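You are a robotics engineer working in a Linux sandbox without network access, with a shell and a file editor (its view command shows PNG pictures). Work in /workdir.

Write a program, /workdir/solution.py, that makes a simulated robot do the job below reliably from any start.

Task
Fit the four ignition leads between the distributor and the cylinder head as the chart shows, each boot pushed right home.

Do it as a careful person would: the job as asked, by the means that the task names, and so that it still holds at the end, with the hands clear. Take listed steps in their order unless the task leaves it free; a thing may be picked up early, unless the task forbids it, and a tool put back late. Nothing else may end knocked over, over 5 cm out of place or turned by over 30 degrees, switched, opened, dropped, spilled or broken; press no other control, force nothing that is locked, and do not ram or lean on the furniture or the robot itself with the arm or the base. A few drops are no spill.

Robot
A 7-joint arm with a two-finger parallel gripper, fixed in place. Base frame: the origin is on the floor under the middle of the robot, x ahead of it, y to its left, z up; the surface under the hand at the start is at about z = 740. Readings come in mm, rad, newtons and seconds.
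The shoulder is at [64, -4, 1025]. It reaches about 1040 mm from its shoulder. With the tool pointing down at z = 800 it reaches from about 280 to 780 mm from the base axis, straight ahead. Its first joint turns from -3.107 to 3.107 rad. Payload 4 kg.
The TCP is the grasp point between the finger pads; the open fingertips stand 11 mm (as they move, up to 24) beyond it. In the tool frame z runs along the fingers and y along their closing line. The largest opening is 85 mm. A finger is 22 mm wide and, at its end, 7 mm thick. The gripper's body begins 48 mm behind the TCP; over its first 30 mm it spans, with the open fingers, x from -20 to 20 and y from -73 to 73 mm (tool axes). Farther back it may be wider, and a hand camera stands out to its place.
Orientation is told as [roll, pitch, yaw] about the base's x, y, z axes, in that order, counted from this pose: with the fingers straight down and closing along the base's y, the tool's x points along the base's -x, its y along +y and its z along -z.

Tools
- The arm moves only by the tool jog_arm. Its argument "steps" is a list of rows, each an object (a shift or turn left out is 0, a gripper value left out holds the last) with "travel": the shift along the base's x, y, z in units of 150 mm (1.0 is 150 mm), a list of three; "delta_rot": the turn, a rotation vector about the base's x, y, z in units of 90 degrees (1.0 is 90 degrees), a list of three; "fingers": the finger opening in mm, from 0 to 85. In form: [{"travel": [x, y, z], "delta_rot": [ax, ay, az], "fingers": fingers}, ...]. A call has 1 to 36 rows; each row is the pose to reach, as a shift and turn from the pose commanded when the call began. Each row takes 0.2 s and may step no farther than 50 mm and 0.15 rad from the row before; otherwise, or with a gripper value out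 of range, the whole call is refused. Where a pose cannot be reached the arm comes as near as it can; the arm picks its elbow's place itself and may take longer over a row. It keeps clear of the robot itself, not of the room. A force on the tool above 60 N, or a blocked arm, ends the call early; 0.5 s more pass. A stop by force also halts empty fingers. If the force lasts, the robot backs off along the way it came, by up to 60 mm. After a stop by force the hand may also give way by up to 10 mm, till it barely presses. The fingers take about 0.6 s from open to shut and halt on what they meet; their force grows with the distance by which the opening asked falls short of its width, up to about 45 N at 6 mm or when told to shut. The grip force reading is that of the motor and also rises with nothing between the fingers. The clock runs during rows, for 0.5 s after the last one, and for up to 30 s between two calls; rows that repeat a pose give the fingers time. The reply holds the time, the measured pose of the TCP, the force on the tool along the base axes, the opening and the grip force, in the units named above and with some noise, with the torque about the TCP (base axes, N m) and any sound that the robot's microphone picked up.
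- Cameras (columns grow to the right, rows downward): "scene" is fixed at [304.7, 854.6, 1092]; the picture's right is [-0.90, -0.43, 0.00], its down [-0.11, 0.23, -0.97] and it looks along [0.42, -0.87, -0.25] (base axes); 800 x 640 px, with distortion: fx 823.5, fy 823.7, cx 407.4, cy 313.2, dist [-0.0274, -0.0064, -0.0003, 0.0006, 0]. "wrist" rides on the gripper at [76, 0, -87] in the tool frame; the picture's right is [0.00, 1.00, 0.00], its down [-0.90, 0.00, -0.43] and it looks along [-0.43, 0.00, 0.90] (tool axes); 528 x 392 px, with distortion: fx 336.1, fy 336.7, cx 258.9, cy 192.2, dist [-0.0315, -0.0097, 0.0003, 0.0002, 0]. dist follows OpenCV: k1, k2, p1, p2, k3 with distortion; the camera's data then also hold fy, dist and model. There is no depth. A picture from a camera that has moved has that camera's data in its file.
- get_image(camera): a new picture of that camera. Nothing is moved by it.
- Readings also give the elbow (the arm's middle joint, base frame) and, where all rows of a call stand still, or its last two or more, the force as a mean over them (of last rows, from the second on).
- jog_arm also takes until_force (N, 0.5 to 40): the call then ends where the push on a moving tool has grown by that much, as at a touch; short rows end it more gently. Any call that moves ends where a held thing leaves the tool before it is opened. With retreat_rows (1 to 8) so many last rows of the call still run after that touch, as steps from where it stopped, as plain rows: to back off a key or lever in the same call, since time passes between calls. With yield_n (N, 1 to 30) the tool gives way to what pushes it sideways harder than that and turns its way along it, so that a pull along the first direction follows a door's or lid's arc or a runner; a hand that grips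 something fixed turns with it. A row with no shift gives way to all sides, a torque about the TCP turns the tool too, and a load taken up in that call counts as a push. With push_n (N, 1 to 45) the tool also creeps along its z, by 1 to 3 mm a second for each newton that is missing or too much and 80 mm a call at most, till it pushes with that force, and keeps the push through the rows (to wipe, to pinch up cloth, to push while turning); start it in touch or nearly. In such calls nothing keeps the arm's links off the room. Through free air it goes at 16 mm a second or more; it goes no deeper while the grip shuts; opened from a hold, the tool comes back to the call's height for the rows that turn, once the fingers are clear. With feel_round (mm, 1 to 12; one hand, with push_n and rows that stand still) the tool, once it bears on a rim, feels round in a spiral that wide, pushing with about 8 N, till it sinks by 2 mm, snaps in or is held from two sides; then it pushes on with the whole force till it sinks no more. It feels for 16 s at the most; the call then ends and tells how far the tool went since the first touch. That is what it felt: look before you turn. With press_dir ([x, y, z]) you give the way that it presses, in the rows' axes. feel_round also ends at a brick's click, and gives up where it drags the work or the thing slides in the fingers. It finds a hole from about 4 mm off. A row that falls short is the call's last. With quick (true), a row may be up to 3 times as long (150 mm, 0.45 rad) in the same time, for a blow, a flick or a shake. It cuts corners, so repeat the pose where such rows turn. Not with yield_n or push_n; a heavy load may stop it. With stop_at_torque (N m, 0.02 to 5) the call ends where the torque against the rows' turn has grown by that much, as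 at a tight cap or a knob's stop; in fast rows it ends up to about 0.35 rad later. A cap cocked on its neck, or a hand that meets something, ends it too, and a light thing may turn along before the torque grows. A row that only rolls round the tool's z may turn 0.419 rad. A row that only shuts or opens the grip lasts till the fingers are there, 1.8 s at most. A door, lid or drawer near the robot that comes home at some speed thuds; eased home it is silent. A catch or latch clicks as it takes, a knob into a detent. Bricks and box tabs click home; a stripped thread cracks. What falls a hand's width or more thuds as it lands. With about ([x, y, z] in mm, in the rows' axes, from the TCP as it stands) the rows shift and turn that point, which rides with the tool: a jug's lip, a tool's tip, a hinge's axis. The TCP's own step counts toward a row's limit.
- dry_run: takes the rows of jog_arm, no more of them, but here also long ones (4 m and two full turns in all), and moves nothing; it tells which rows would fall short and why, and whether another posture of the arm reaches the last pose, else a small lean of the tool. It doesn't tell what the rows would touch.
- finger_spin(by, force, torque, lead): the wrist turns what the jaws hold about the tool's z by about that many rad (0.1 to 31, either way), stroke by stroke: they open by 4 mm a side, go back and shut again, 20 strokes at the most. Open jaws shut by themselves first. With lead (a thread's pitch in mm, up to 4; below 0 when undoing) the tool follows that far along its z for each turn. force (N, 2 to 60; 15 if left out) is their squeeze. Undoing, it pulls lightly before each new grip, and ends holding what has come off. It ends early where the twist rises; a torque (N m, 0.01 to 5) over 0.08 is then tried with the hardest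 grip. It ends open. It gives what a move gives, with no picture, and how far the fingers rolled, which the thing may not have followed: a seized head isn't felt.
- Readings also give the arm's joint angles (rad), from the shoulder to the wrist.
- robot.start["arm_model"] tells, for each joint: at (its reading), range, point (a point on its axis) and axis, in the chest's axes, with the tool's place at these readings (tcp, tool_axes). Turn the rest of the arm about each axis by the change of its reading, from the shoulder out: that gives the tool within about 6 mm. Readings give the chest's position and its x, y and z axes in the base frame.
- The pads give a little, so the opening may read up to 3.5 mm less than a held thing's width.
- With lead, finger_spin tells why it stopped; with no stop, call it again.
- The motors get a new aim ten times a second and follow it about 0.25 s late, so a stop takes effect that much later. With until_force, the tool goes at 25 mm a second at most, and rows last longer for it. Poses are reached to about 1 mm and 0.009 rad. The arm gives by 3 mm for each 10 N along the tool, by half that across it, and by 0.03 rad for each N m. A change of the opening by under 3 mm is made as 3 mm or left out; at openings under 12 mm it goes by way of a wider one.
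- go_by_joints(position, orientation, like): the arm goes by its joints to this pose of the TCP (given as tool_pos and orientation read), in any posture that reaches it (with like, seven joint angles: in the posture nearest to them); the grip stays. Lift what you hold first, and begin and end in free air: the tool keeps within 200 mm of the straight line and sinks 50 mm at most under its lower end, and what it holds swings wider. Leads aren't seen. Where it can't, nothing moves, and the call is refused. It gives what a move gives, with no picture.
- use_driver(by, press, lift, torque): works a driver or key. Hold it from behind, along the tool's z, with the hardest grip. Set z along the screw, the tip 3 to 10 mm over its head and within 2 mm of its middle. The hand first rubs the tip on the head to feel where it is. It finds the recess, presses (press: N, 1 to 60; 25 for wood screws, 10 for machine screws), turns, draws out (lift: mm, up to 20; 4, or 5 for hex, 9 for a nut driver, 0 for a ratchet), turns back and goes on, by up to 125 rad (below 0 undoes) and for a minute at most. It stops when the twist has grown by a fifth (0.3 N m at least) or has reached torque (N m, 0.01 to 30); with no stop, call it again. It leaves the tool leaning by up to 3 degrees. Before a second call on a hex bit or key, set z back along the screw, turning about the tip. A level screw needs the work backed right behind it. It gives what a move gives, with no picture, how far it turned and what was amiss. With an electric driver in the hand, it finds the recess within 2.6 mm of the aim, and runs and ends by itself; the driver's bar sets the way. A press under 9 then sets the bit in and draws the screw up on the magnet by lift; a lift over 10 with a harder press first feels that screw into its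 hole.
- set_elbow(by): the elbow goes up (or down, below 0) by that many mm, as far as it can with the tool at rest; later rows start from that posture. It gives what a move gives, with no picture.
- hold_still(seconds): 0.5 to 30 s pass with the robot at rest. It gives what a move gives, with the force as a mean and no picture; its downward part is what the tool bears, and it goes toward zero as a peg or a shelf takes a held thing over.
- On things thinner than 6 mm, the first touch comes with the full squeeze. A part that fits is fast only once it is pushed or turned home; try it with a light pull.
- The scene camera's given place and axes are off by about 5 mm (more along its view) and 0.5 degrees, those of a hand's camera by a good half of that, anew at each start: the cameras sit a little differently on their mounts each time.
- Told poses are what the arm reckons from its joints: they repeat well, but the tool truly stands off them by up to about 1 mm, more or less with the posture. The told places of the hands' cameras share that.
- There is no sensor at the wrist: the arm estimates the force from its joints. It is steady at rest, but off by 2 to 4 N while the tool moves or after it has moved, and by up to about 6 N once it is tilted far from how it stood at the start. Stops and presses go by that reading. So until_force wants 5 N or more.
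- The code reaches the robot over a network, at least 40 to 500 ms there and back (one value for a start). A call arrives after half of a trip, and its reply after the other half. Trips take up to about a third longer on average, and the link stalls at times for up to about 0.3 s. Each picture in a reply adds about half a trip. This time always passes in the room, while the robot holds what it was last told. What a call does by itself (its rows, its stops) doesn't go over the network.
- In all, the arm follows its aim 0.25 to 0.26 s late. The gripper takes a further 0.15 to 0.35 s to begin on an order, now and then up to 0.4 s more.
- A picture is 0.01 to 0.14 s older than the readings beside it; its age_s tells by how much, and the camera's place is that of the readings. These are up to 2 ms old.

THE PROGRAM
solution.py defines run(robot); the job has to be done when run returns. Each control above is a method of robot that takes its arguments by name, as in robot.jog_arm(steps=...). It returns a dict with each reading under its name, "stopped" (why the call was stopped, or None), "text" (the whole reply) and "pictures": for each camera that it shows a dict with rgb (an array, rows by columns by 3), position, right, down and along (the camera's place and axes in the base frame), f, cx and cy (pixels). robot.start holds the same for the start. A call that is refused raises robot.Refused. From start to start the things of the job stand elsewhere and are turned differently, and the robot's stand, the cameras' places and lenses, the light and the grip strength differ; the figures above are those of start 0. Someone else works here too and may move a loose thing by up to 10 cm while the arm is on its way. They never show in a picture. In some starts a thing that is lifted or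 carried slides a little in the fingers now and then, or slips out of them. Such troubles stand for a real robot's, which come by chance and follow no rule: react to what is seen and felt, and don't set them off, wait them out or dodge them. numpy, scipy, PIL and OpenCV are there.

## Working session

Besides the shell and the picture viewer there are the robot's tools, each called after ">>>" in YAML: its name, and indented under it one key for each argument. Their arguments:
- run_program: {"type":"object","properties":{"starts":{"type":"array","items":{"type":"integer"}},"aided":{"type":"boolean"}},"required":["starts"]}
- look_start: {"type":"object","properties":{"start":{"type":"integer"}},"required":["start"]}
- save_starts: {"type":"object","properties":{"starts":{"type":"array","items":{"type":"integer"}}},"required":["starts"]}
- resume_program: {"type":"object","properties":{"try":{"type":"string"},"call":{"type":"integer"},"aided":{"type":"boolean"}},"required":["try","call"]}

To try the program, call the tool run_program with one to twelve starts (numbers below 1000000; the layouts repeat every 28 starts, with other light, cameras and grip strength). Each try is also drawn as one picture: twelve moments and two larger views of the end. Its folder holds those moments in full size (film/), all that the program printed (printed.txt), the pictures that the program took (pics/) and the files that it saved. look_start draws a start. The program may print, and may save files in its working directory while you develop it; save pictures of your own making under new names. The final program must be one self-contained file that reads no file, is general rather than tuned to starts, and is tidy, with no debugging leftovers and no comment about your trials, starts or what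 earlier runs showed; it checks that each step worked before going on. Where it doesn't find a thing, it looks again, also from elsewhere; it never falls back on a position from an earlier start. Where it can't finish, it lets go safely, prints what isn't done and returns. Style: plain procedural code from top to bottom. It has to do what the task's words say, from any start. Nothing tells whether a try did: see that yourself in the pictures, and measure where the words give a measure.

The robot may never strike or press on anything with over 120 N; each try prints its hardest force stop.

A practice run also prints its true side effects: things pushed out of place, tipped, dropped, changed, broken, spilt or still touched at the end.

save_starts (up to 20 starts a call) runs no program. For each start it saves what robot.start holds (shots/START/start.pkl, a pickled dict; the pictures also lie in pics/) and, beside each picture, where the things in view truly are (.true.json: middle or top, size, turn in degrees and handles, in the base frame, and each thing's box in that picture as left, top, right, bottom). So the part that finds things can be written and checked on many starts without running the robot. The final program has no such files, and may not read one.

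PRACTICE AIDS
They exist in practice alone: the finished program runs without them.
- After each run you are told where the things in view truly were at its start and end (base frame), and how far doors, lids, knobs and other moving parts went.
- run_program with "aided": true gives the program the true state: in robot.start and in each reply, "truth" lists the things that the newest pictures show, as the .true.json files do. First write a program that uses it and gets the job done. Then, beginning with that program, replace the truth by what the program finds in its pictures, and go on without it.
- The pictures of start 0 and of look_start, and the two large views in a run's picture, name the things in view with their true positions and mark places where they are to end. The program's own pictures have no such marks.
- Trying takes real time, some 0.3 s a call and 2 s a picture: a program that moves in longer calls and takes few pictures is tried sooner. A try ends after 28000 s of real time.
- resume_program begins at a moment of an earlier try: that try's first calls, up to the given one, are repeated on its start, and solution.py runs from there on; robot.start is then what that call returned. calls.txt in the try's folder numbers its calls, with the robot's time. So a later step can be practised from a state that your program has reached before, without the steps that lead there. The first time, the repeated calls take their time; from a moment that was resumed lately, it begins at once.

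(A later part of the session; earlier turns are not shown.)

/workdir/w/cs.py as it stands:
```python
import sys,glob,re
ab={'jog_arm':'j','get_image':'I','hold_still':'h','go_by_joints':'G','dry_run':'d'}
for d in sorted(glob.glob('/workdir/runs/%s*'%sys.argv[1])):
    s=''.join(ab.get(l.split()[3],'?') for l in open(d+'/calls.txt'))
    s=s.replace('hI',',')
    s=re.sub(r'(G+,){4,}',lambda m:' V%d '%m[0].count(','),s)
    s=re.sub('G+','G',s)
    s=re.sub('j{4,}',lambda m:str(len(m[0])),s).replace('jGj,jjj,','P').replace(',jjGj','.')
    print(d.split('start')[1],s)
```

>>> run_program:
  starts: [297,299,326,412,301,302,303,304,305,306,307,308]

```text
start 297: the program ran to its end; ended at 1100 s after 581 calls; force stops 0; side effects: none; picture: runs/054_start297/film.png
truly, at the start (base frame, mm): ignition lead middle [622.0, 209.0, 751.0]; ignition lead boot middle [485.0, 193.0, 748.0], turned 86.0 degrees; ignition lead boot middle [756.0, 189.0, 750.0], turned 62.0 degrees; ignition lead middle [639.0, 340.0, 744.0]; ignition lead boot middle [516.0, 286.0, 747.0], turned 103.0 degrees; ignition lead boot middle [773.0, 348.0, 747.0], turned 103.0 degrees; ignition lead middle [629.0, -142.0, 750.0]; ignition lead boot middle [498.0, -104.0, 748.0], turned 84.0 degrees; ignition lead boot middle [760.0, -136.0, 748.0], turned 79.0 degrees; ignition lead middle [641.0, -204.0, 744.0]; ignition lead boot middle [515.0, -156.0, 747.0], turned 80.0 degrees; ignition lead boot middle [775.0, -203.0, 747.0], turned 80.0 degrees
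truly, at the end (base frame, mm): ignition lead middle [646.0, 66.0, 872.0]; ignition lead boot middle [674.0, 112.0, 815.0], turned -68.0 degrees; ignition lead boot middle [573.0, 38.0, 809.0], turned -68.0 degrees; ignition lead middle [606.0, -42.0, 869.0]; ignition lead boot middle [674.0, -92.0, 815.0], turned 26.0 degrees; ignition lead boot middle [517.0, -18.0, 809.0], turned -127.0 degrees; ignition lead middle [627.0, 3.0, 883.0]; ignition lead boot middle [573.0, -18.0, 809.0], turned 74.0 degrees; ignition lead boot middle [674.0, -24.0, 815.0], turned -173.0 degrees; ignition lead middle [602.0, 55.0, 875.0]; ignition lead boot middle [674.0, 44.0, 815.0], turned 173.0 degrees; ignition lead boot middle [517.0, 38.0, 809.0], turned 98.0 degrees
Lead A-1 is fitted.
Lead B-3 is fitted.
Lead C-4 is fitted.
Lead D-2 is fitted.

start 299: the program ran to its end; ended at 1109 s after 624 calls; force stops 0; side effects: none; picture: runs/054_start299/film.png
truly, at the start (base frame, mm): ignition lead middle [650.0, 260.0, 750.0]; ignition lead boot middle [513.0, 276.0, 748.0], turned 73.0 degrees; ignition lead boot middle [766.0, 199.0, 748.0], turned 72.0 degrees; ignition lead middle [607.0, 424.0, 744.0]; ignition lead boot middle [484.0, 372.0, 747.0], turned 103.0 degrees; ignition lead boot middle [741.0, 430.0, 747.0], turned 103.0 degrees; ignition lead middle [638.0, -74.0, 744.0]; ignition lead boot middle [518.0, -13.0, 747.0], turned 74.0 degrees; ignition lead boot middle [772.0, -87.0, 747.0], turned 74.0 degrees; ignition lead middle [582.0, -143.0, 744.0]; ignition lead boot middle [454.0, -101.0, 747.0], turned 82.0 degrees; ignition lead boot middle [716.0, -137.0, 747.0], turned 82.0 degrees
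truly, at the end (base frame, mm): ignition lead middle [589.0, 34.0, 872.0]; ignition lead boot middle [674.0, 8.0, 815.0], turned 50.0 degrees; ignition lead boot middle [517.0, 82.0, 809.0], turned -134.0 degrees; ignition lead middle [644.0, 160.0, 877.0]; ignition lead boot middle [674.0, 212.0, 815.0], turned -108.0 degrees; ignition lead boot middle [573.0, 138.0, 809.0], turned -53.0 degrees; ignition lead middle [590.0, 123.0, 869.0]; ignition lead boot middle [517.0, 138.0, 809.0], turned -22.0 degrees; ignition lead boot middle [674.0, 144.0, 815.0], turned -113.0 degrees; ignition lead middle [641.0, 102.0, 874.0]; ignition lead boot middle [573.0, 82.0, 809.0], turned 68.0 degrees; ignition lead boot middle [674.0, 76.0, 815.0], turned -165.0 degrees
Lead A-1 is fitted.
Lead B-3 is fitted.
Lead C-4 is fitted.
Lead D-2 is fitted.

start 326: the program ran to its end; ended at 1006 s after 560 calls; force stops 0; side effects: none; picture: runs/054_start326/film.png
truly, at the start (base frame, mm): ignition lead middle [609.0, 50.0, 753.0]; ignition lead boot middle [470.0, 75.0, 747.0], turned 72.0 degrees; ignition lead boot middle [713.0, -21.0, 747.0], turned 62.0 degrees; ignition lead middle [533.0, 221.0, 744.0]; ignition lead boot middle [410.0, 167.0, 747.0], turned 103.0 degrees; ignition lead boot middle [667.0, 228.0, 747.0], turned 103.0 degrees; ignition lead middle [585.0, -320.0, 744.0]; ignition lead boot middle [451.0, -311.0, 747.0], turned 97.0 degrees; ignition lead boot middle [713.0, -280.0, 747.0], turned 97.0 degrees; ignition lead middle [577.0, -398.0, 744.0]; ignition lead boot middle [444.0, -422.0, 747.0], turned 111.0 degrees; ignition lead boot middle [691.0, -328.0, 747.0], turned 111.0 degrees
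truly, at the end (base frame, mm): ignition lead middle [554.0, -9.0, 878.0]; ignition lead boot middle [523.0, -62.0, 809.0], turned 83.0 degrees; ignition lead boot middle [624.0, 12.0, 815.0], turned 130.0 degrees; ignition lead middle [556.0, -142.0, 869.0]; ignition lead boot middle [624.0, -192.0, 815.0], turned 25.0 degrees; ignition lead boot middle [467.0, -118.0, 809.0], turned -127.0 degrees; ignition lead middle [544.0, -82.0, 879.0]; ignition lead boot middle [467.0, -62.0, 809.0], turned -52.0 degrees; ignition lead boot middle [624.0, -56.0, 815.0], turned 48.0 degrees; ignition lead middle [594.0, -101.0, 872.0]; ignition lead boot middle [523.0, -118.0, 809.0], turned 53.0 degrees; ignition lead boot middle [624.0, -124.0, 815.0], turned -156.0 degrees
Lead A-1 is fitted.
Lead B-3 is fitted.
Lead C-4 is fitted.
Lead D-2 is fitted.

start 412: the program ran to its end; ended at 1202 s after 656 calls; force stops 0; side effects: none; picture: runs/054_start412/film.png
truly, at the start (base frame, mm): ignition lead middle [683.0, 235.0, 755.0]; ignition lead boot middle [539.0, 221.0, 747.0], turned 89.0 degrees; ignition lead boot middle [808.0, 214.0, 748.0], turned 76.0 degrees; ignition lead middle [648.0, 402.0, 744.0]; ignition lead boot middle [519.0, 366.0, 747.0], turned 95.0 degrees; ignition lead boot middle [782.0, 390.0, 747.0], turned 95.0 degrees; ignition lead middle [658.0, -68.0, 744.0]; ignition lead boot middle [534.0, -17.0, 747.0], turned 78.0 degrees; ignition lead boot middle [792.0, -71.0, 747.0], turned 78.0 degrees; ignition lead middle [731.0, -234.0, 744.0]; ignition lead boot middle [596.0, -240.0, 747.0], turned 103.0 degrees; ignition lead boot middle [853.0, -179.0, 747.0], turned 103.0 degrees
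truly, at the end (base frame, mm): ignition lead middle [643.0, 36.0, 872.0]; ignition lead boot middle [724.0, 8.0, 815.0], turned 71.0 degrees; ignition lead boot middle [567.0, 82.0, 809.0], turned -130.0 degrees; ignition lead middle [694.0, 160.0, 876.0]; ignition lead boot middle [724.0, 212.0, 815.0], turned -118.0 degrees; ignition lead boot middle [623.0, 138.0, 809.0], turned -52.0 degrees; ignition lead middle [641.0, 124.0, 869.0]; ignition lead boot middle [567.0, 138.0, 809.0], turned -22.0 degrees; ignition lead boot middle [724.0, 144.0, 815.0], turned -112.0 degrees; ignition lead middle [688.0, 102.0, 880.0]; ignition lead boot middle [623.0, 82.0, 809.0], turned 68.0 degrees; ignition lead boot middle [724.0, 76.0, 815.0], turned -124.0 degrees
Lead A-1 is fitted.
Lead B-3 is fitted.
Lead C-4 is fitted.
Lead D-2 is fitted.

start 301: the program ran to its end; ended at 1074 s after 582 calls; force stops 0; side effects: none; picture: runs/054_start301/film.png
truly, at the start (base frame, mm): ignition lead middle [646.0, 293.0, 744.0]; ignition lead boot middle [518.0, 251.0, 747.0], turned 98.0 degrees; ignition lead boot middle [780.0, 288.0, 747.0], turned 98.0 degrees; ignition lead middle [625.0, 387.0, 744.0]; ignition lead boot middle [513.0, 314.0, 747.0], turned 113.0 degrees; ignition lead boot middle [756.0, 416.0, 747.0], turned 113.0 degrees; ignition lead middle [681.0, -150.0, 744.0]; ignition lead boot middle [555.0, -103.0, 747.0], turned 80.0 degrees; ignition lead boot middle [815.0, -149.0, 747.0], turned 80.0 degrees; ignition lead middle [646.0, -284.0, 744.0]; ignition lead boot middle [531.0, -214.0, 747.0], turned 70.0 degrees; ignition lead boot middle [778.0, -306.0, 747.0], turned 70.0 degrees
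truly, at the end (base frame, mm): ignition lead middle [698.0, 115.0, 867.0]; ignition lead boot middle [724.0, 162.0, 815.0], turned -94.0 degrees; ignition lead boot middle [623.0, 88.0, 809.0], turned -53.0 degrees; ignition lead middle [638.0, -16.0, 869.0]; ignition lead boot middle [724.0, -42.0, 815.0], turned 48.0 degrees; ignition lead boot middle [567.0, 32.0, 809.0], turned 172.0 degrees; ignition lead middle [650.0, 109.0, 873.0]; ignition lead boot middle [724.0, 94.0, 815.0], turned 160.0 degrees; ignition lead boot middle [567.0, 88.0, 809.0], turned 98.0 degrees; ignition lead middle [692.0, 52.0, 873.0]; ignition lead boot middle [623.0, 32.0, 809.0], turned 53.0 degrees; ignition lead boot middle [724.0, 26.0, 815.0], turned -154.0 degrees
Lead A-1 is fitted.
Lead B-3 is fitted.
Lead C-4 is fitted.
Lead D-2 is fitted.

start 302: the program ran to its end; ended at 1232 s after 652 calls; force stops 0; side effects: none; picture: runs/054_start302/film.png
truly, at the start (base frame, mm): ignition lead middle [710.0, 218.0, 750.0]; ignition lead boot middle [579.0, 252.0, 748.0], turned 65.0 degrees; ignition lead boot middle [819.0, 140.0, 748.0], turned 64.0 degrees; ignition lead middle [647.0, 342.0, 744.0]; ignition lead boot middle [513.0, 340.0, 747.0], turned 81.0 degrees; ignition lead boot middle [774.0, 298.0, 747.0], turned 81.0 degrees; ignition lead middle [679.0, -92.0, 749.0]; ignition lead boot middle [550.0, -50.0, 748.0], turned 81.0 degrees; ignition lead boot middle [811.0, -91.0, 748.0], turned 78.0 degrees; ignition lead middle [684.0, -283.0, 744.0]; ignition lead boot middle [557.0, -238.0, 747.0], turned 81.0 degrees; ignition lead boot middle [817.0, -279.0, 747.0], turned 81.0 degrees
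truly, at the end (base frame, mm): ignition lead middle [635.0, -16.0, 868.0]; ignition lead boot middle [724.0, -42.0, 815.0], turned 51.0 degrees; ignition lead boot middle [567.0, 32.0, 809.0], turned 174.0 degrees; ignition lead middle [698.0, 115.0, 867.0]; ignition lead boot middle [724.0, 162.0, 815.0], turned -84.0 degrees; ignition lead boot middle [623.0, 88.0, 809.0], turned -53.0 degrees; ignition lead middle [682.0, 48.0, 884.0]; ignition lead boot middle [623.0, 32.0, 809.0], turned 58.0 degrees; ignition lead boot middle [724.0, 26.0, 815.0], turned -127.0 degrees; ignition lead middle [650.0, 108.0, 873.0]; ignition lead boot middle [724.0, 93.0, 815.0], turned 155.0 degrees; ignition lead boot middle [567.0, 88.0, 809.0], turned 98.0 degrees
Lead A-1 is fitted.
Lead B-3 is fitted.
Lead C-4 is fitted.
Lead D-2 is fitted.

start 303: the program ran to its end; ended at 1026 s after 585 calls; force stops 0; side effects: none; picture: runs/054_start303/film.png
truly, at the start (base frame, mm): ignition lead middle [587.0, 172.0, 744.0]; ignition lead boot middle [462.0, 127.0, 747.0], turned 100.0 degrees; ignition lead boot middle [722.0, 171.0, 747.0], turned 100.0 degrees; ignition lead middle [573.0, 239.0, 744.0]; ignition lead boot middle [453.0, 181.0, 747.0], turned 105.0 degrees; ignition lead boot middle [707.0, 251.0, 747.0], turned 105.0 degrees; ignition lead middle [619.0, -233.0, 744.0]; ignition lead boot middle [507.0, -160.0, 747.0], turned 69.0 degrees; ignition lead boot middle [750.0, -258.0, 747.0], turned 69.0 degrees; ignition lead middle [662.0, -314.0, 744.0]; ignition lead boot middle [533.0, -267.0, 747.0], turned 83.0 degrees; ignition lead boot middle [798.0, -329.0, 747.0], turned 69.0 degrees
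truly, at the end (base frame, mm): ignition lead middle [603.0, 41.0, 877.0]; ignition lead boot middle [573.0, -12.0, 809.0], turned 82.0 degrees; ignition lead boot middle [674.0, 62.0, 815.0], turned 137.0 degrees; ignition lead middle [606.0, -93.0, 869.0]; ignition lead boot middle [674.0, -142.0, 815.0], turned 26.0 degrees; ignition lead boot middle [517.0, -68.0, 809.0], turned -127.0 degrees; ignition lead middle [590.0, -30.0, 874.0]; ignition lead boot middle [517.0, -12.0, 809.0], turned -52.0 degrees; ignition lead boot middle [674.0, -6.0, 815.0], turned -61.0 degrees; ignition lead middle [642.0, -50.0, 874.0]; ignition lead boot middle [573.0, -68.0, 809.0], turned 53.0 degrees; ignition lead boot middle [674.0, -74.0, 815.0], turned -139.0 degrees
Lead A-1 is fitted.
Lead B-3 is fitted.
Lead C-4 is fitted.
Lead D-2 is fitted.

start 304: the program ran to its end; ended at 1106 s after 577 calls; force stops 0; side effects: none; picture: runs/054_start304/film.png
truly, at the start (base frame, mm): ignition lead middle [592.0, 207.0, 744.0]; ignition lead boot middle [465.0, 166.0, 747.0], turned 98.0 degrees; ignition lead boot middle [727.0, 202.0, 747.0], turned 98.0 degrees; ignition lead middle [539.0, 346.0, 744.0]; ignition lead boot middle [410.0, 310.0, 747.0], turned 95.0 degrees; ignition lead boot middle [673.0, 334.0, 747.0], turned 95.0 degrees; ignition lead middle [591.0, -193.0, 744.0]; ignition lead boot middle [458.0, -172.0, 747.0], turned 91.0 degrees; ignition lead boot middle [722.0, -165.0, 747.0], turned 91.0 degrees; ignition lead middle [624.0, -305.0, 744.0]; ignition lead boot middle [490.0, -308.0, 747.0], turned 102.0 degrees; ignition lead boot middle [748.0, -254.0, 747.0], turned 102.0 degrees
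truly, at the end (base frame, mm): ignition lead middle [598.0, 65.0, 867.0]; ignition lead boot middle [624.0, 112.0, 815.0], turned -107.0 degrees; ignition lead boot middle [523.0, 38.0, 809.0], turned -67.0 degrees; ignition lead middle [555.0, -41.0, 869.0]; ignition lead boot middle [624.0, -92.0, 815.0], turned 38.0 degrees; ignition lead boot middle [467.0, -18.0, 809.0], turned -113.0 degrees; ignition lead middle [550.0, 58.0, 874.0]; ignition lead boot middle [624.0, 44.0, 815.0], turned 162.0 degrees; ignition lead boot middle [467.0, 38.0, 809.0], turned 97.0 degrees; ignition lead middle [590.0, 3.0, 875.0]; ignition lead boot middle [523.0, -18.0, 809.0], turned 68.0 degrees; ignition lead boot middle [624.0, -24.0, 815.0], turned -164.0 degrees
Lead A-1 is fitted.
Lead B-3 is fitted.
Lead C-4 is fitted.
Lead D-2 is fitted.

start 305: the program ran to its end; ended at 1122 s after 567 calls; force stops 0; side effects: none; picture: runs/054_start305/film.png
truly, at the start (base frame, mm): ignition lead middle [516.0, 187.0, 744.0]; ignition lead boot middle [401.0, 119.0, 747.0], turned 110.0 degrees; ignition lead boot middle [649.0, 211.0, 747.0], turned 110.0 degrees; ignition lead middle [569.0, 330.0, 744.0]; ignition lead boot middle [436.0, 319.0, 747.0], turned 84.0 degrees; ignition lead boot middle [698.0, 293.0, 747.0], turned 84.0 degrees; ignition lead middle [597.0, -175.0, 749.0]; ignition lead boot middle [463.0, -199.0, 748.0], turned 111.0 degrees; ignition lead boot middle [711.0, -108.0, 748.0], turned 108.0 degrees; ignition lead middle [608.0, -331.0, 744.0]; ignition lead boot middle [474.0, -315.0, 747.0], turned 94.0 degrees; ignition lead boot middle [737.0, -297.0, 747.0], turned 94.0 degrees
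truly, at the end (base frame, mm): ignition lead middle [553.0, 90.0, 876.0]; ignition lead boot middle [523.0, 38.0, 809.0], turned 83.0 degrees; ignition lead boot middle [624.0, 112.0, 815.0], turned 153.0 degrees; ignition lead middle [556.0, -42.0, 869.0]; ignition lead boot middle [624.0, -92.0, 815.0], turned 37.0 degrees; ignition lead boot middle [467.0, -18.0, 809.0], turned -111.0 degrees; ignition lead middle [540.0, 17.0, 875.0]; ignition lead boot middle [467.0, 38.0, 809.0], turned -48.0 degrees; ignition lead boot middle [624.0, 44.0, 815.0], turned -74.0 degrees; ignition lead middle [594.0, -4.0, 876.0]; ignition lead boot middle [523.0, -18.0, 809.0], turned 69.0 degrees; ignition lead boot middle [624.0, -24.0, 815.0], turned -163.0 degrees
Lead A-1 is fitted.
Lead B-3 is fitted.
Lead C-4 is fitted.
Lead D-2 is fitted.

start 306: the program ran to its end; ended at 1060 s after 596 calls; force stops 0; side effects: none; picture: runs/054_start306/film.png
truly, at the start (base frame, mm): ignition lead middle [601.0, 193.0, 744.0]; ignition lead boot middle [470.0, 166.0, 747.0], turned 92.0 degrees; ignition lead boot middle [734.0, 173.0, 747.0], turned 92.0 degrees; ignition lead middle [627.0, 295.0, 744.0]; ignition lead boot middle [495.0, 318.0, 747.0], turned 70.0 degrees; ignition lead boot middle [742.0, 226.0, 747.0], turned 70.0 degrees; ignition lead middle [635.0, -238.0, 744.0]; ignition lead boot middle [514.0, -180.0, 747.0], turned 75.0 degrees; ignition lead boot middle [769.0, -249.0, 747.0], turned 75.0 degrees; ignition lead middle [594.0, -384.0, 744.0]; ignition lead boot middle [461.0, -404.0, 747.0], turned 109.0 degrees; ignition lead boot middle [710.0, -317.0, 747.0], turned 109.0 degrees
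truly, at the end (base frame, mm): ignition lead middle [602.0, 40.0, 876.0]; ignition lead boot middle [573.0, -12.0, 809.0], turned 82.0 degrees; ignition lead boot middle [674.0, 62.0, 815.0], turned 156.0 degrees; ignition lead middle [605.0, -92.0, 870.0]; ignition lead boot middle [674.0, -142.0, 815.0], turned 37.0 degrees; ignition lead boot middle [517.0, -68.0, 809.0], turned -126.0 degrees; ignition lead middle [590.0, -29.0, 874.0]; ignition lead boot middle [517.0, -12.0, 809.0], turned -52.0 degrees; ignition lead boot middle [674.0, -6.0, 815.0], turned -67.0 degrees; ignition lead middle [641.0, -49.0, 874.0]; ignition lead boot middle [573.0, -68.0, 809.0], turned 54.0 degrees; ignition lead boot middle [674.0, -74.0, 815.0], turned -141.0 degrees
Lead A-1 is fitted.
Lead B-3 is fitted.
Lead C-4 is fitted.
Lead D-2 is fitted.

start 307: the program ran to its end; ended at 1152 s after 581 calls; force stops 0; side effects: none; picture: runs/054_start307/film.png
truly, at the start (base frame, mm): ignition lead middle [641.0, 93.0, 744.0]; ignition lead boot middle [526.0, 24.0, 747.0], turned 110.0 degrees; ignition lead boot middle [773.0, 117.0, 747.0], turned 110.0 degrees; ignition lead middle [638.0, 199.0, 744.0]; ignition lead boot middle [511.0, 156.0, 747.0], turned 98.0 degrees; ignition lead boot middle [772.0, 194.0, 747.0], turned 98.0 degrees; ignition lead middle [655.0, -319.0, 744.0]; ignition lead boot middle [520.0, -310.0, 747.0], turned 97.0 degrees; ignition lead boot middle [782.0, -277.0, 747.0], turned 97.0 degrees; ignition lead middle [663.0, -426.0, 744.0]; ignition lead boot middle [537.0, -380.0, 747.0], turned 81.0 degrees; ignition lead boot middle [797.0, -422.0, 747.0], turned 81.0 degrees
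truly, at the end (base frame, mm): ignition lead middle [653.0, -8.0, 877.0]; ignition lead boot middle [623.0, -62.0, 809.0], turned 82.0 degrees; ignition lead boot middle [724.0, 12.0, 815.0], turned 132.0 degrees; ignition lead middle [651.0, -152.0, 874.0]; ignition lead boot middle [724.0, -192.0, 815.0], turned 14.0 degrees; ignition lead boot middle [567.0, -118.0, 809.0], turned -142.0 degrees; ignition lead middle [639.0, -79.0, 872.0]; ignition lead boot middle [567.0, -62.0, 809.0], turned -52.0 degrees; ignition lead boot middle [724.0, -56.0, 815.0], turned -75.0 degrees; ignition lead middle [663.0, -138.0, 870.0]; ignition lead boot middle [622.0, -118.0, 809.0], turned 37.0 degrees; ignition lead boot middle [724.0, -124.0, 815.0], turned -98.0 degrees
Lead A-1 is fitted.
Lead B-3 is fitted.
Lead C-4 is fitted.
Lead D-2 is fitted.

start 308: the program ran to its end; ended at 1036 s after 583 calls; force stops 0; side effects: none; picture: runs/054_start308/film.png
truly, at the start (base frame, mm): ignition lead middle [672.0, 276.0, 744.0]; ignition lead boot middle [544.0, 239.0, 747.0], turned 96.0 degrees; ignition lead boot middle [807.0, 265.0, 747.0], turned 96.0 degrees; ignition lead middle [631.0, 374.0, 744.0]; ignition lead boot middle [518.0, 302.0, 747.0], turned 112.0 degrees; ignition lead boot middle [762.0, 402.0, 747.0], turned 112.0 degrees; ignition lead middle [616.0, -157.0, 746.0]; ignition lead boot middle [548.0, -33.0, 747.0], turned 48.0 degrees; ignition lead boot middle [705.0, -267.0, 753.0], turned 40.0 degrees; ignition lead middle [650.0, -266.0, 744.0]; ignition lead boot middle [524.0, -219.0, 747.0], turned 80.0 degrees; ignition lead boot middle [784.0, -263.0, 747.0], turned 81.0 degrees
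truly, at the end (base frame, mm): ignition lead middle [697.0, 116.0, 870.0]; ignition lead boot middle [724.0, 162.0, 815.0], turned -95.0 degrees; ignition lead boot middle [623.0, 88.0, 809.0], turned -54.0 degrees; ignition lead middle [638.0, -16.0, 869.0]; ignition lead boot middle [724.0, -42.0, 815.0], turned 49.0 degrees; ignition lead boot middle [567.0, 32.0, 809.0], turned 172.0 degrees; ignition lead middle [656.0, 108.0, 876.0]; ignition lead boot middle [724.0, 94.0, 815.0], turned 111.0 degrees; ignition lead boot middle [567.0, 88.0, 809.0], turned 96.0 degrees; ignition lead middle [691.0, 52.0, 874.0]; ignition lead boot middle [623.0, 32.0, 809.0], turned 53.0 degrees; ignition lead boot middle [724.0, 26.0, 815.0], turned -151.0 degrees
Lead A-1 is fitted.
Lead B-3 is fitted.
Lead C-4 is fitted.
Lead D-2 is fitted.
```

```bash
cd /workdir && python3 w/cs.py 054; cat runs/054_start*/printed.txt | sort | uniq -c | sort -rn | head -20
```

```text
297  V15 Pjj,18. V7 Pj,22. V9 Pjj,20. V7 Pj,24. V9 Pjj,25. V7 Pj,21. V9 Pjjj,21. V7 Pj,26. V7 G
299  V15 Pjj,20. V7 Pj,24. V9 Pjj,19. V7 Pj,27. V9 Pjj,23. V7 Pj,22. V7 jG8. V9 Pjjj,20. V7 Pj,23. V7 G
301  V15 Pjj,23. V7 Pj,26. V9 Pjj,21. V7 Pj,24. V9 Pjj,22. V7 Pj,23. V9 Pjjj,19. V7 Pj,24. V7 G
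302  V16 Pjj,22. V7 Pj,25. V9 Pjj,10,22. V7 Pj,23. V9 Pjj,25. V7 Pj,25. V7 jG8. V9 Pjjj,23. V7 Pj,24. V7 G
303  V15 Pjj,21. V7 Pj,23. V9 Pjj,19. V7 Pj,23. V9 Pjj,21. V7 Pj,22. V9 Pjjj,19. V7 Pj,22. V7 G
304  V17 Pjj,19. V7 Pj,21. V9 Pjj,18. V7 Pj,21. V9 Pjj,20. V7 Pj,24. V9 Pjjj,18. V7 Pj,24. V7 G
305  V15 Pjj,20. V7 Pj,22. V9 Pjj,19. V7 Pj,23. V9 Pjj,19. V7 Pj,21. V9 Pjjj,19. V7 Pj,21. V7 G
306  V15 Pjj,20. V7 Pj,23. V9 Pjj,18. V7 Pj,23. V9 Pjj,9,20. V7 Pj,23. V9 Pjjj,8,17. V7 Pj,23. V7 G
307  V15 Pjj,20. V7 Pj,24. V9 Pjj,19. V7 Pj,25. V9 Pjj,24. V7 Pj,23. V9 Pjjj,23. V7 Pj,23. V7 G
308  V15 Pjj,22. V7 Pj,25. V9 Pjj,21. V7 Pj,26. V9 Pjj,22. V7 Pj,23. V9 Pjjj,19. V7 Pj,23. V7 G
326  V15 Pjj,19. V7 Pj,21. V9 Pjj,17. V7 Pj,22. V9 Pjj,21. V7 Pj,22. V9 Pjjj,20. V7 Pj,21. V7 G
412  V15 Pjj,24. V7 Pj,25. V9 Pjj,21. V7 Pj,21. V7 jG8. V9 Pjj,20. V7 Pj,25. V7 jG8. V9 Pjjj,23. V7 Pj,22. V7 G
     12 Lead D-2 is fitted.
     12 Lead C-4 is fitted.
     12 Lead B-3 is fitted.
     12 Lead A-1 is fitted.
```

View /workdir/runs/054_start308/film.png

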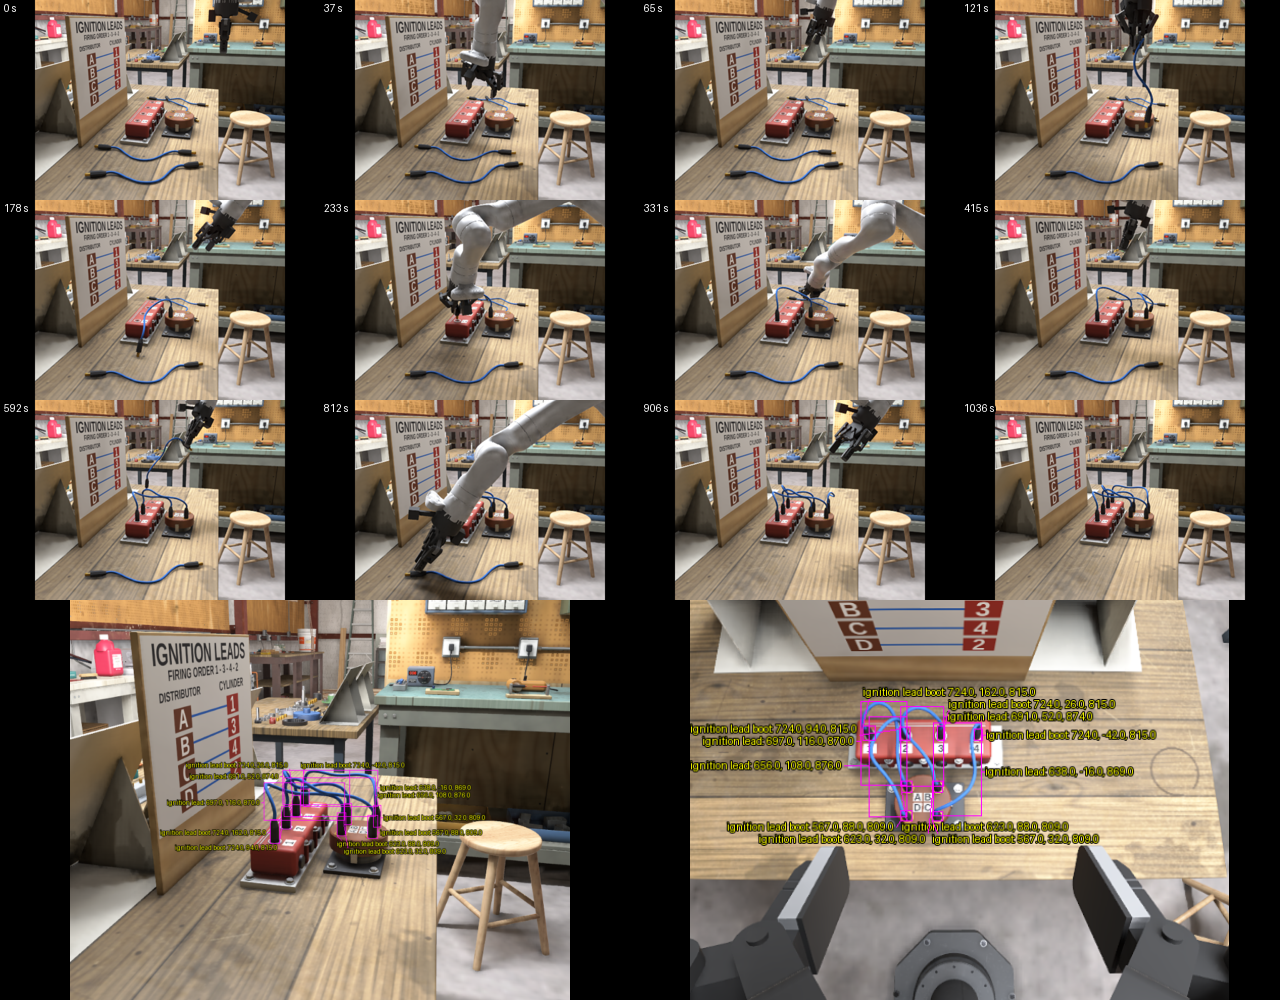

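>>> run_program:
  starts: [309,310,311,312]

```text
start 309: the program ran to its end; ended at 1206 s after 629 calls; force stops 0; side effects: none; picture: runs/055_start309/film.png
truly, at the start (base frame, mm): ignition lead middle [643.0, 136.0, 749.0]; ignition lead boot middle [507.0, 155.0, 748.0], turned 71.0 degrees; ignition lead boot middle [759.0, 70.0, 748.0], turned 70.0 degrees; ignition lead middle [640.0, 313.0, 744.0]; ignition lead boot middle [508.0, 337.0, 747.0], turned 69.0 degrees; ignition lead boot middle [755.0, 243.0, 747.0], turned 69.0 degrees; ignition lead middle [618.0, -241.0, 744.0]; ignition lead boot middle [488.0, -205.0, 747.0], turned 85.0 degrees; ignition lead boot middle [751.0, -227.0, 747.0], turned 85.0 degrees; ignition lead middle [638.0, -366.0, 744.0]; ignition lead boot middle [507.0, -396.0, 747.0], turned 114.0 degrees; ignition lead boot middle [749.0, -290.0, 747.0], turned 114.0 degrees
truly, at the end (base frame, mm): ignition lead middle [601.0, -100.0, 870.0]; ignition lead boot middle [674.0, -142.0, 815.0], turned 24.0 degrees; ignition lead boot middle [517.0, -68.0, 809.0], turned -124.0 degrees; ignition lead middle [647.0, 16.0, 867.0]; ignition lead boot middle [674.0, 62.0, 815.0], turned -102.0 degrees; ignition lead boot middle [573.0, -12.0, 809.0], turned -38.0 degrees; ignition lead middle [600.0, 10.0, 872.0]; ignition lead boot middle [674.0, -6.0, 815.0], turned 151.0 degrees; ignition lead boot middle [517.0, -12.0, 809.0], turned 98.0 degrees; ignition lead middle [641.0, -48.0, 875.0]; ignition lead boot middle [573.0, -68.0, 809.0], turned 53.0 degrees; ignition lead boot middle [674.0, -74.0, 815.0], turned -139.0 degrees
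Lead A-1 is fitted.
Lead B-3 is fitted.
Lead C-4 is fitted.
Lead D-2 is fitted.

start 310: the program ran to its end; ended at 1024 s after 586 calls; force stops 0; side effects: none; picture: runs/055_start310/film.png
truly, at the start (base frame, mm): ignition lead middle [647.0, 172.0, 747.0]; ignition lead boot middle [513.0, 170.0, 748.0], turned 72.0 degrees; ignition lead boot middle [775.0, 127.0, 747.0], turned 80.0 degrees; ignition lead middle [637.0, 185.0, 744.0]; ignition lead boot middle [523.0, 116.0, 747.0], turned 111.0 degrees; ignition lead boot middle [770.0, 210.0, 747.0], turned 111.0 degrees; ignition lead middle [650.0, -214.0, 744.0]; ignition lead boot middle [510.0, -217.0, 747.0], turned 102.0 degrees; ignition lead middle [647.0, -338.0, 744.0]; ignition lead boot middle [513.0, -357.0, 747.0], turned 108.0 degrees; ignition lead boot middle [764.0, -273.0, 747.0], turned 108.0 degrees
truly, at the end (base frame, mm): ignition lead middle [647.0, 15.0, 869.0]; ignition lead boot middle [674.0, 62.0, 815.0], turned -106.0 degrees; ignition lead boot middle [573.0, -12.0, 809.0], turned -68.0 degrees; ignition lead middle [606.0, -92.0, 869.0]; ignition lead boot middle [674.0, -142.0, 815.0], turned 21.0 degrees; ignition lead boot middle [517.0, -68.0, 809.0], turned -127.0 degrees; ignition lead middle [604.0, 8.0, 873.0]; ignition lead boot middle [674.0, -7.0, 815.0], turned 157.0 degrees; ignition lead boot middle [517.0, -12.0, 809.0], turned 98.0 degrees; ignition lead middle [641.0, -48.0, 874.0]; ignition lead boot middle [573.0, -68.0, 809.0], turned 53.0 degrees; ignition lead boot middle [674.0, -74.0, 815.0], turned -157.0 degrees
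Lead A-1 is fitted.
Lead B-3 is fitted.
Lead C-4 is fitted.
Lead D-2 is fitted.

start 311: the program ran to its end; ended at 1277 s after 619 calls; force stops 0; side effects: none; picture: runs/055_start311/film.png
truly, at the start (base frame, mm): ignition lead middle [633.0, 202.0, 755.0]; ignition lead boot middle [492.0, 193.0, 747.0], turned 84.0 degrees; ignition lead boot middle [758.0, 168.0, 748.0], turned 80.0 degrees; ignition lead middle [655.0, 364.0, 744.0]; ignition lead boot middle [524.0, 334.0, 747.0], turned 93.0 degrees; ignition lead boot middle [788.0, 346.0, 747.0], turned 93.0 degrees; ignition lead middle [654.0, -178.0, 744.0]; ignition lead boot middle [520.0, -171.0, 747.0], turned 98.0 degrees; ignition lead boot middle [781.0, -136.0, 747.0], turned 98.0 degrees; ignition lead middle [619.0, -266.0, 744.0]; ignition lead boot middle [485.0, -281.0, 747.0], turned 107.0 degrees; ignition lead boot middle [737.0, -203.0, 747.0], turned 107.0 degrees
truly, at the end (base frame, mm): ignition lead middle [601.0, -5.0, 873.0]; ignition lead boot middle [674.0, -42.0, 815.0], turned 36.0 degrees; ignition lead boot middle [517.0, 32.0, 809.0], turned -111.0 degrees; ignition lead middle [648.0, 115.0, 867.0]; ignition lead boot middle [674.0, 162.0, 815.0], turned -96.0 degrees; ignition lead boot middle [573.0, 88.0, 809.0], turned -53.0 degrees; ignition lead middle [640.0, 53.0, 875.0]; ignition lead boot middle [573.0, 32.0, 809.0], turned 69.0 degrees; ignition lead boot middle [674.0, 26.0, 815.0], turned -167.0 degrees; ignition lead middle [600.0, 108.0, 873.0]; ignition lead boot middle [674.0, 93.0, 815.0], turned 158.0 degrees; ignition lead boot middle [517.0, 88.0, 809.0], turned 98.0 degrees
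Lead A-1 is fitted.
Lead B-3 is fitted.
Lead C-4 is fitted.
Lead D-2 is fitted.

start 312: the program ran to its end; ended at 1085 s after 618 calls; force stops 0; side effects: none; picture: runs/055_start312/film.png
truly, at the start (base frame, mm): ignition lead middle [677.0, 111.0, 750.0]; ignition lead boot middle [545.0, 77.0, 748.0], turned 95.0 degrees; ignition lead boot middle [809.0, 103.0, 748.0], turned 96.0 degrees; ignition lead middle [628.0, 270.0, 744.0]; ignition lead boot middle [505.0, 217.0, 747.0], turned 103.0 degrees; ignition lead boot middle [762.0, 276.0, 747.0], turned 103.0 degrees; ignition lead middle [640.0, -245.0, 744.0]; ignition lead boot middle [508.0, -219.0, 747.0], turned 89.0 degrees; ignition lead boot middle [772.0, -222.0, 747.0], turned 89.0 degrees; ignition lead middle [704.0, -381.0, 744.0]; ignition lead boot middle [570.0, -365.0, 747.0], turned 93.0 degrees; ignition lead boot middle [834.0, -349.0, 747.0], turned 93.0 degrees
truly, at the end (base frame, mm): ignition lead middle [644.0, -103.0, 870.0]; ignition lead boot middle [724.0, -142.0, 815.0], turned 19.0 degrees; ignition lead boot middle [567.0, -68.0, 809.0], turned -126.0 degrees; ignition lead middle [698.0, 16.0, 867.0]; ignition lead boot middle [724.0, 62.0, 815.0], turned -84.0 degrees; ignition lead boot middle [623.0, -12.0, 809.0], turned -53.0 degrees; ignition lead middle [690.0, -48.0, 876.0]; ignition lead boot middle [623.0, -68.0, 809.0], turned 53.0 degrees; ignition lead boot middle [724.0, -74.0, 815.0], turned -132.0 degrees; ignition lead middle [651.0, 10.0, 872.0]; ignition lead boot middle [724.0, -6.0, 815.0], turned 146.0 degrees; ignition lead boot middle [567.0, -12.0, 809.0], turned 99.0 degrees
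Lead A-1 is fitted.
Lead B-3 is fitted.
Lead C-4 is fitted.
Lead D-2 is fitted.
```

```bash
cd /workdir && python3 w/cs.py 055; cmp solution.py solution_final_v5.py && echo same; grep -nE "open\(|imwrite|\.save\(|pickle|truth|np\.load|import " solution.py; echo; grep -niE "#.*(start [0-9]|trial|earlier run|debug)" solution.py; echo; grep -n "print(" solution.py; echo; for r in 053 054 055; do python3 w/cs.py $r; done | awk '{m=0; for(i=2;i<=NF;i++){ if($i ~ /^P/){n=split($i,a,","); if(n>2) m=1}}; t+=m; if($0 ~ /jG8/) s++} END{print "tries with extra attempts", t, "with lead shifted", s, "of", NR}'; ls runs/053_start286; grep -ciE "thud" runs/05[345]_*/calls.txt | grep -v ":0"; head -c 600 runs/055_start309/calls.txt
```

```text
309  V15 Pjj,20. V7 Pj,25. V9 Pjj,20. V7 Pj,25. V9 Pjj,20. V7 Pj,21. V7 jG8. V9 Pjjj,22. V7 Pj,24. V7 G
310  V15 Pjj,20. V7 Pj,26. V9 Pjj,20. V7 Pj,23. V9 Pjj,20. V7 Pj,23. V9 Pjjj,20. V7 Pj,23. V7 G
311  V15 Pjj,21. V7 Pj,21. V9 Pjj,22. V7 Pj,24. V9 Pjj,27. V7 Pj,24. V7 jG8. V9 Pjjj,19. V7 Pj,22. V7 G
312  V15 Pjj,24. V7 Pj,24. V9 Pjj,9,27. V7 Pj,25. V9 Pjj,21. V7 Pj,26. V9 Pjjj,20. V7 Pj,21. V7 G
same
6:import cv2
7:import numpy as np
8:from scipy.optimize import least_squares, linear_sum_assignment
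9:from scipy.spatial import ConvexHull
10:from scipy.spatial.transform import Rotation


1589:        print('Not done: the distributor and the cylinder head were not found; no lead is fitted.')
1593:        print('Not done: the chart could not be read; no lead is fitted.')
1605:            print(f'Lead {letter}-{digit} is fitted.')
1607:            print(f'Not done: lead {letter}-{digit} is not home at both ends.')

tries with extra attempts 11 with lead shifted 7 of 28
calls.txt
film
film.png
pics
printed.txt
solution.py
1 7.9 s go_by_joints
2 9.1 s hold_still
3 9.3 s get_image
4 12.4 s go_by_joints
5 13.6 s hold_still
6 13.8 s get_image
7 17.2 s go_by_joints
8 18.4 s hold_still
9 18.5 s get_image
10 22.0 s go_by_joints
11 23.2 s hold_still
12 23.4 s get_image
13 24.8 s go_by_joints
14 28.3 s go_by_joints
15 31.7 s go_by_joints
16 33.4 s go_by_joints
17 34.6 s hold_still
18 34.8 s get_image
19 38.0 s go_by_joints
20 39.2 s hold_still
21 39.4 s get_image
22 46.7 s go_by_joints
23 47.9 s hold_still
24 48.1 s get_image
25 50.6 s go_by_joints
26 51.8 s hold_still
27 52.0 s get_image
28 55.1 s go_by_joints
29 56.3 
```

```bash
cd /workdir && cat w/cs.py; sed -n '/^def run(/,$p' solution.py
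```

```text
import sys,glob,re
ab={'jog_arm':'j','get_image':'I','hold_still':'h','go_by_joints':'G','dry_run':'d'}
for d in sorted(glob.glob('/workdir/runs/%s*'%sys.argv[1])):
    s=''.join(ab.get(l.split()[3],'?') for l in open(d+'/calls.txt'))
    s=s.replace('hI',',')
    s=re.sub(r'(G+,){4,}',lambda m:' V%d '%m[0].count(','),s)
    s=re.sub('G+','G',s)
    s=re.sub('j{4,}',lambda m:str(len(m[0])),s).replace('jGj,jjj,','P').replace(',jjGj','.')
    print(d.split('start')[1],s)
def run(robot):
    S.update(reply=robot.start, arm=read_arm(robot.start), mount=np.zeros(6), hands={}, snaps=0, tugs=0,
             boots=[], plugged={}, home=set(), misses=[])
    if not locate_engine(robot):
        print('Not done: the distributor and the cylinder head were not found; no lead is fitted.')
        return
    chart = read_chart(robot)
    if not chart:
        print('Not done: the chart could not be read; no lead is fitted.')
        return
    S['partner'] = {**chart, **{digit: letter for letter, digit in chart.items()}}
    for _ in range(3):
        for letter in sorted(chart, key=chart.get):
            fit_lead(robot, letter)
        survey(robot)
        if len(S['home']) == len(SOCKETS):
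            break
    travel(robot, REST_POSTURE)
    for letter, digit in sorted(chart.items()):
        if S['home'] >= {letter, digit}:
            print(f'Lead {letter}-{digit} is fitted.')
        else:
            print(f'Not done: lead {letter}-{digit} is not home at both ends.')
```

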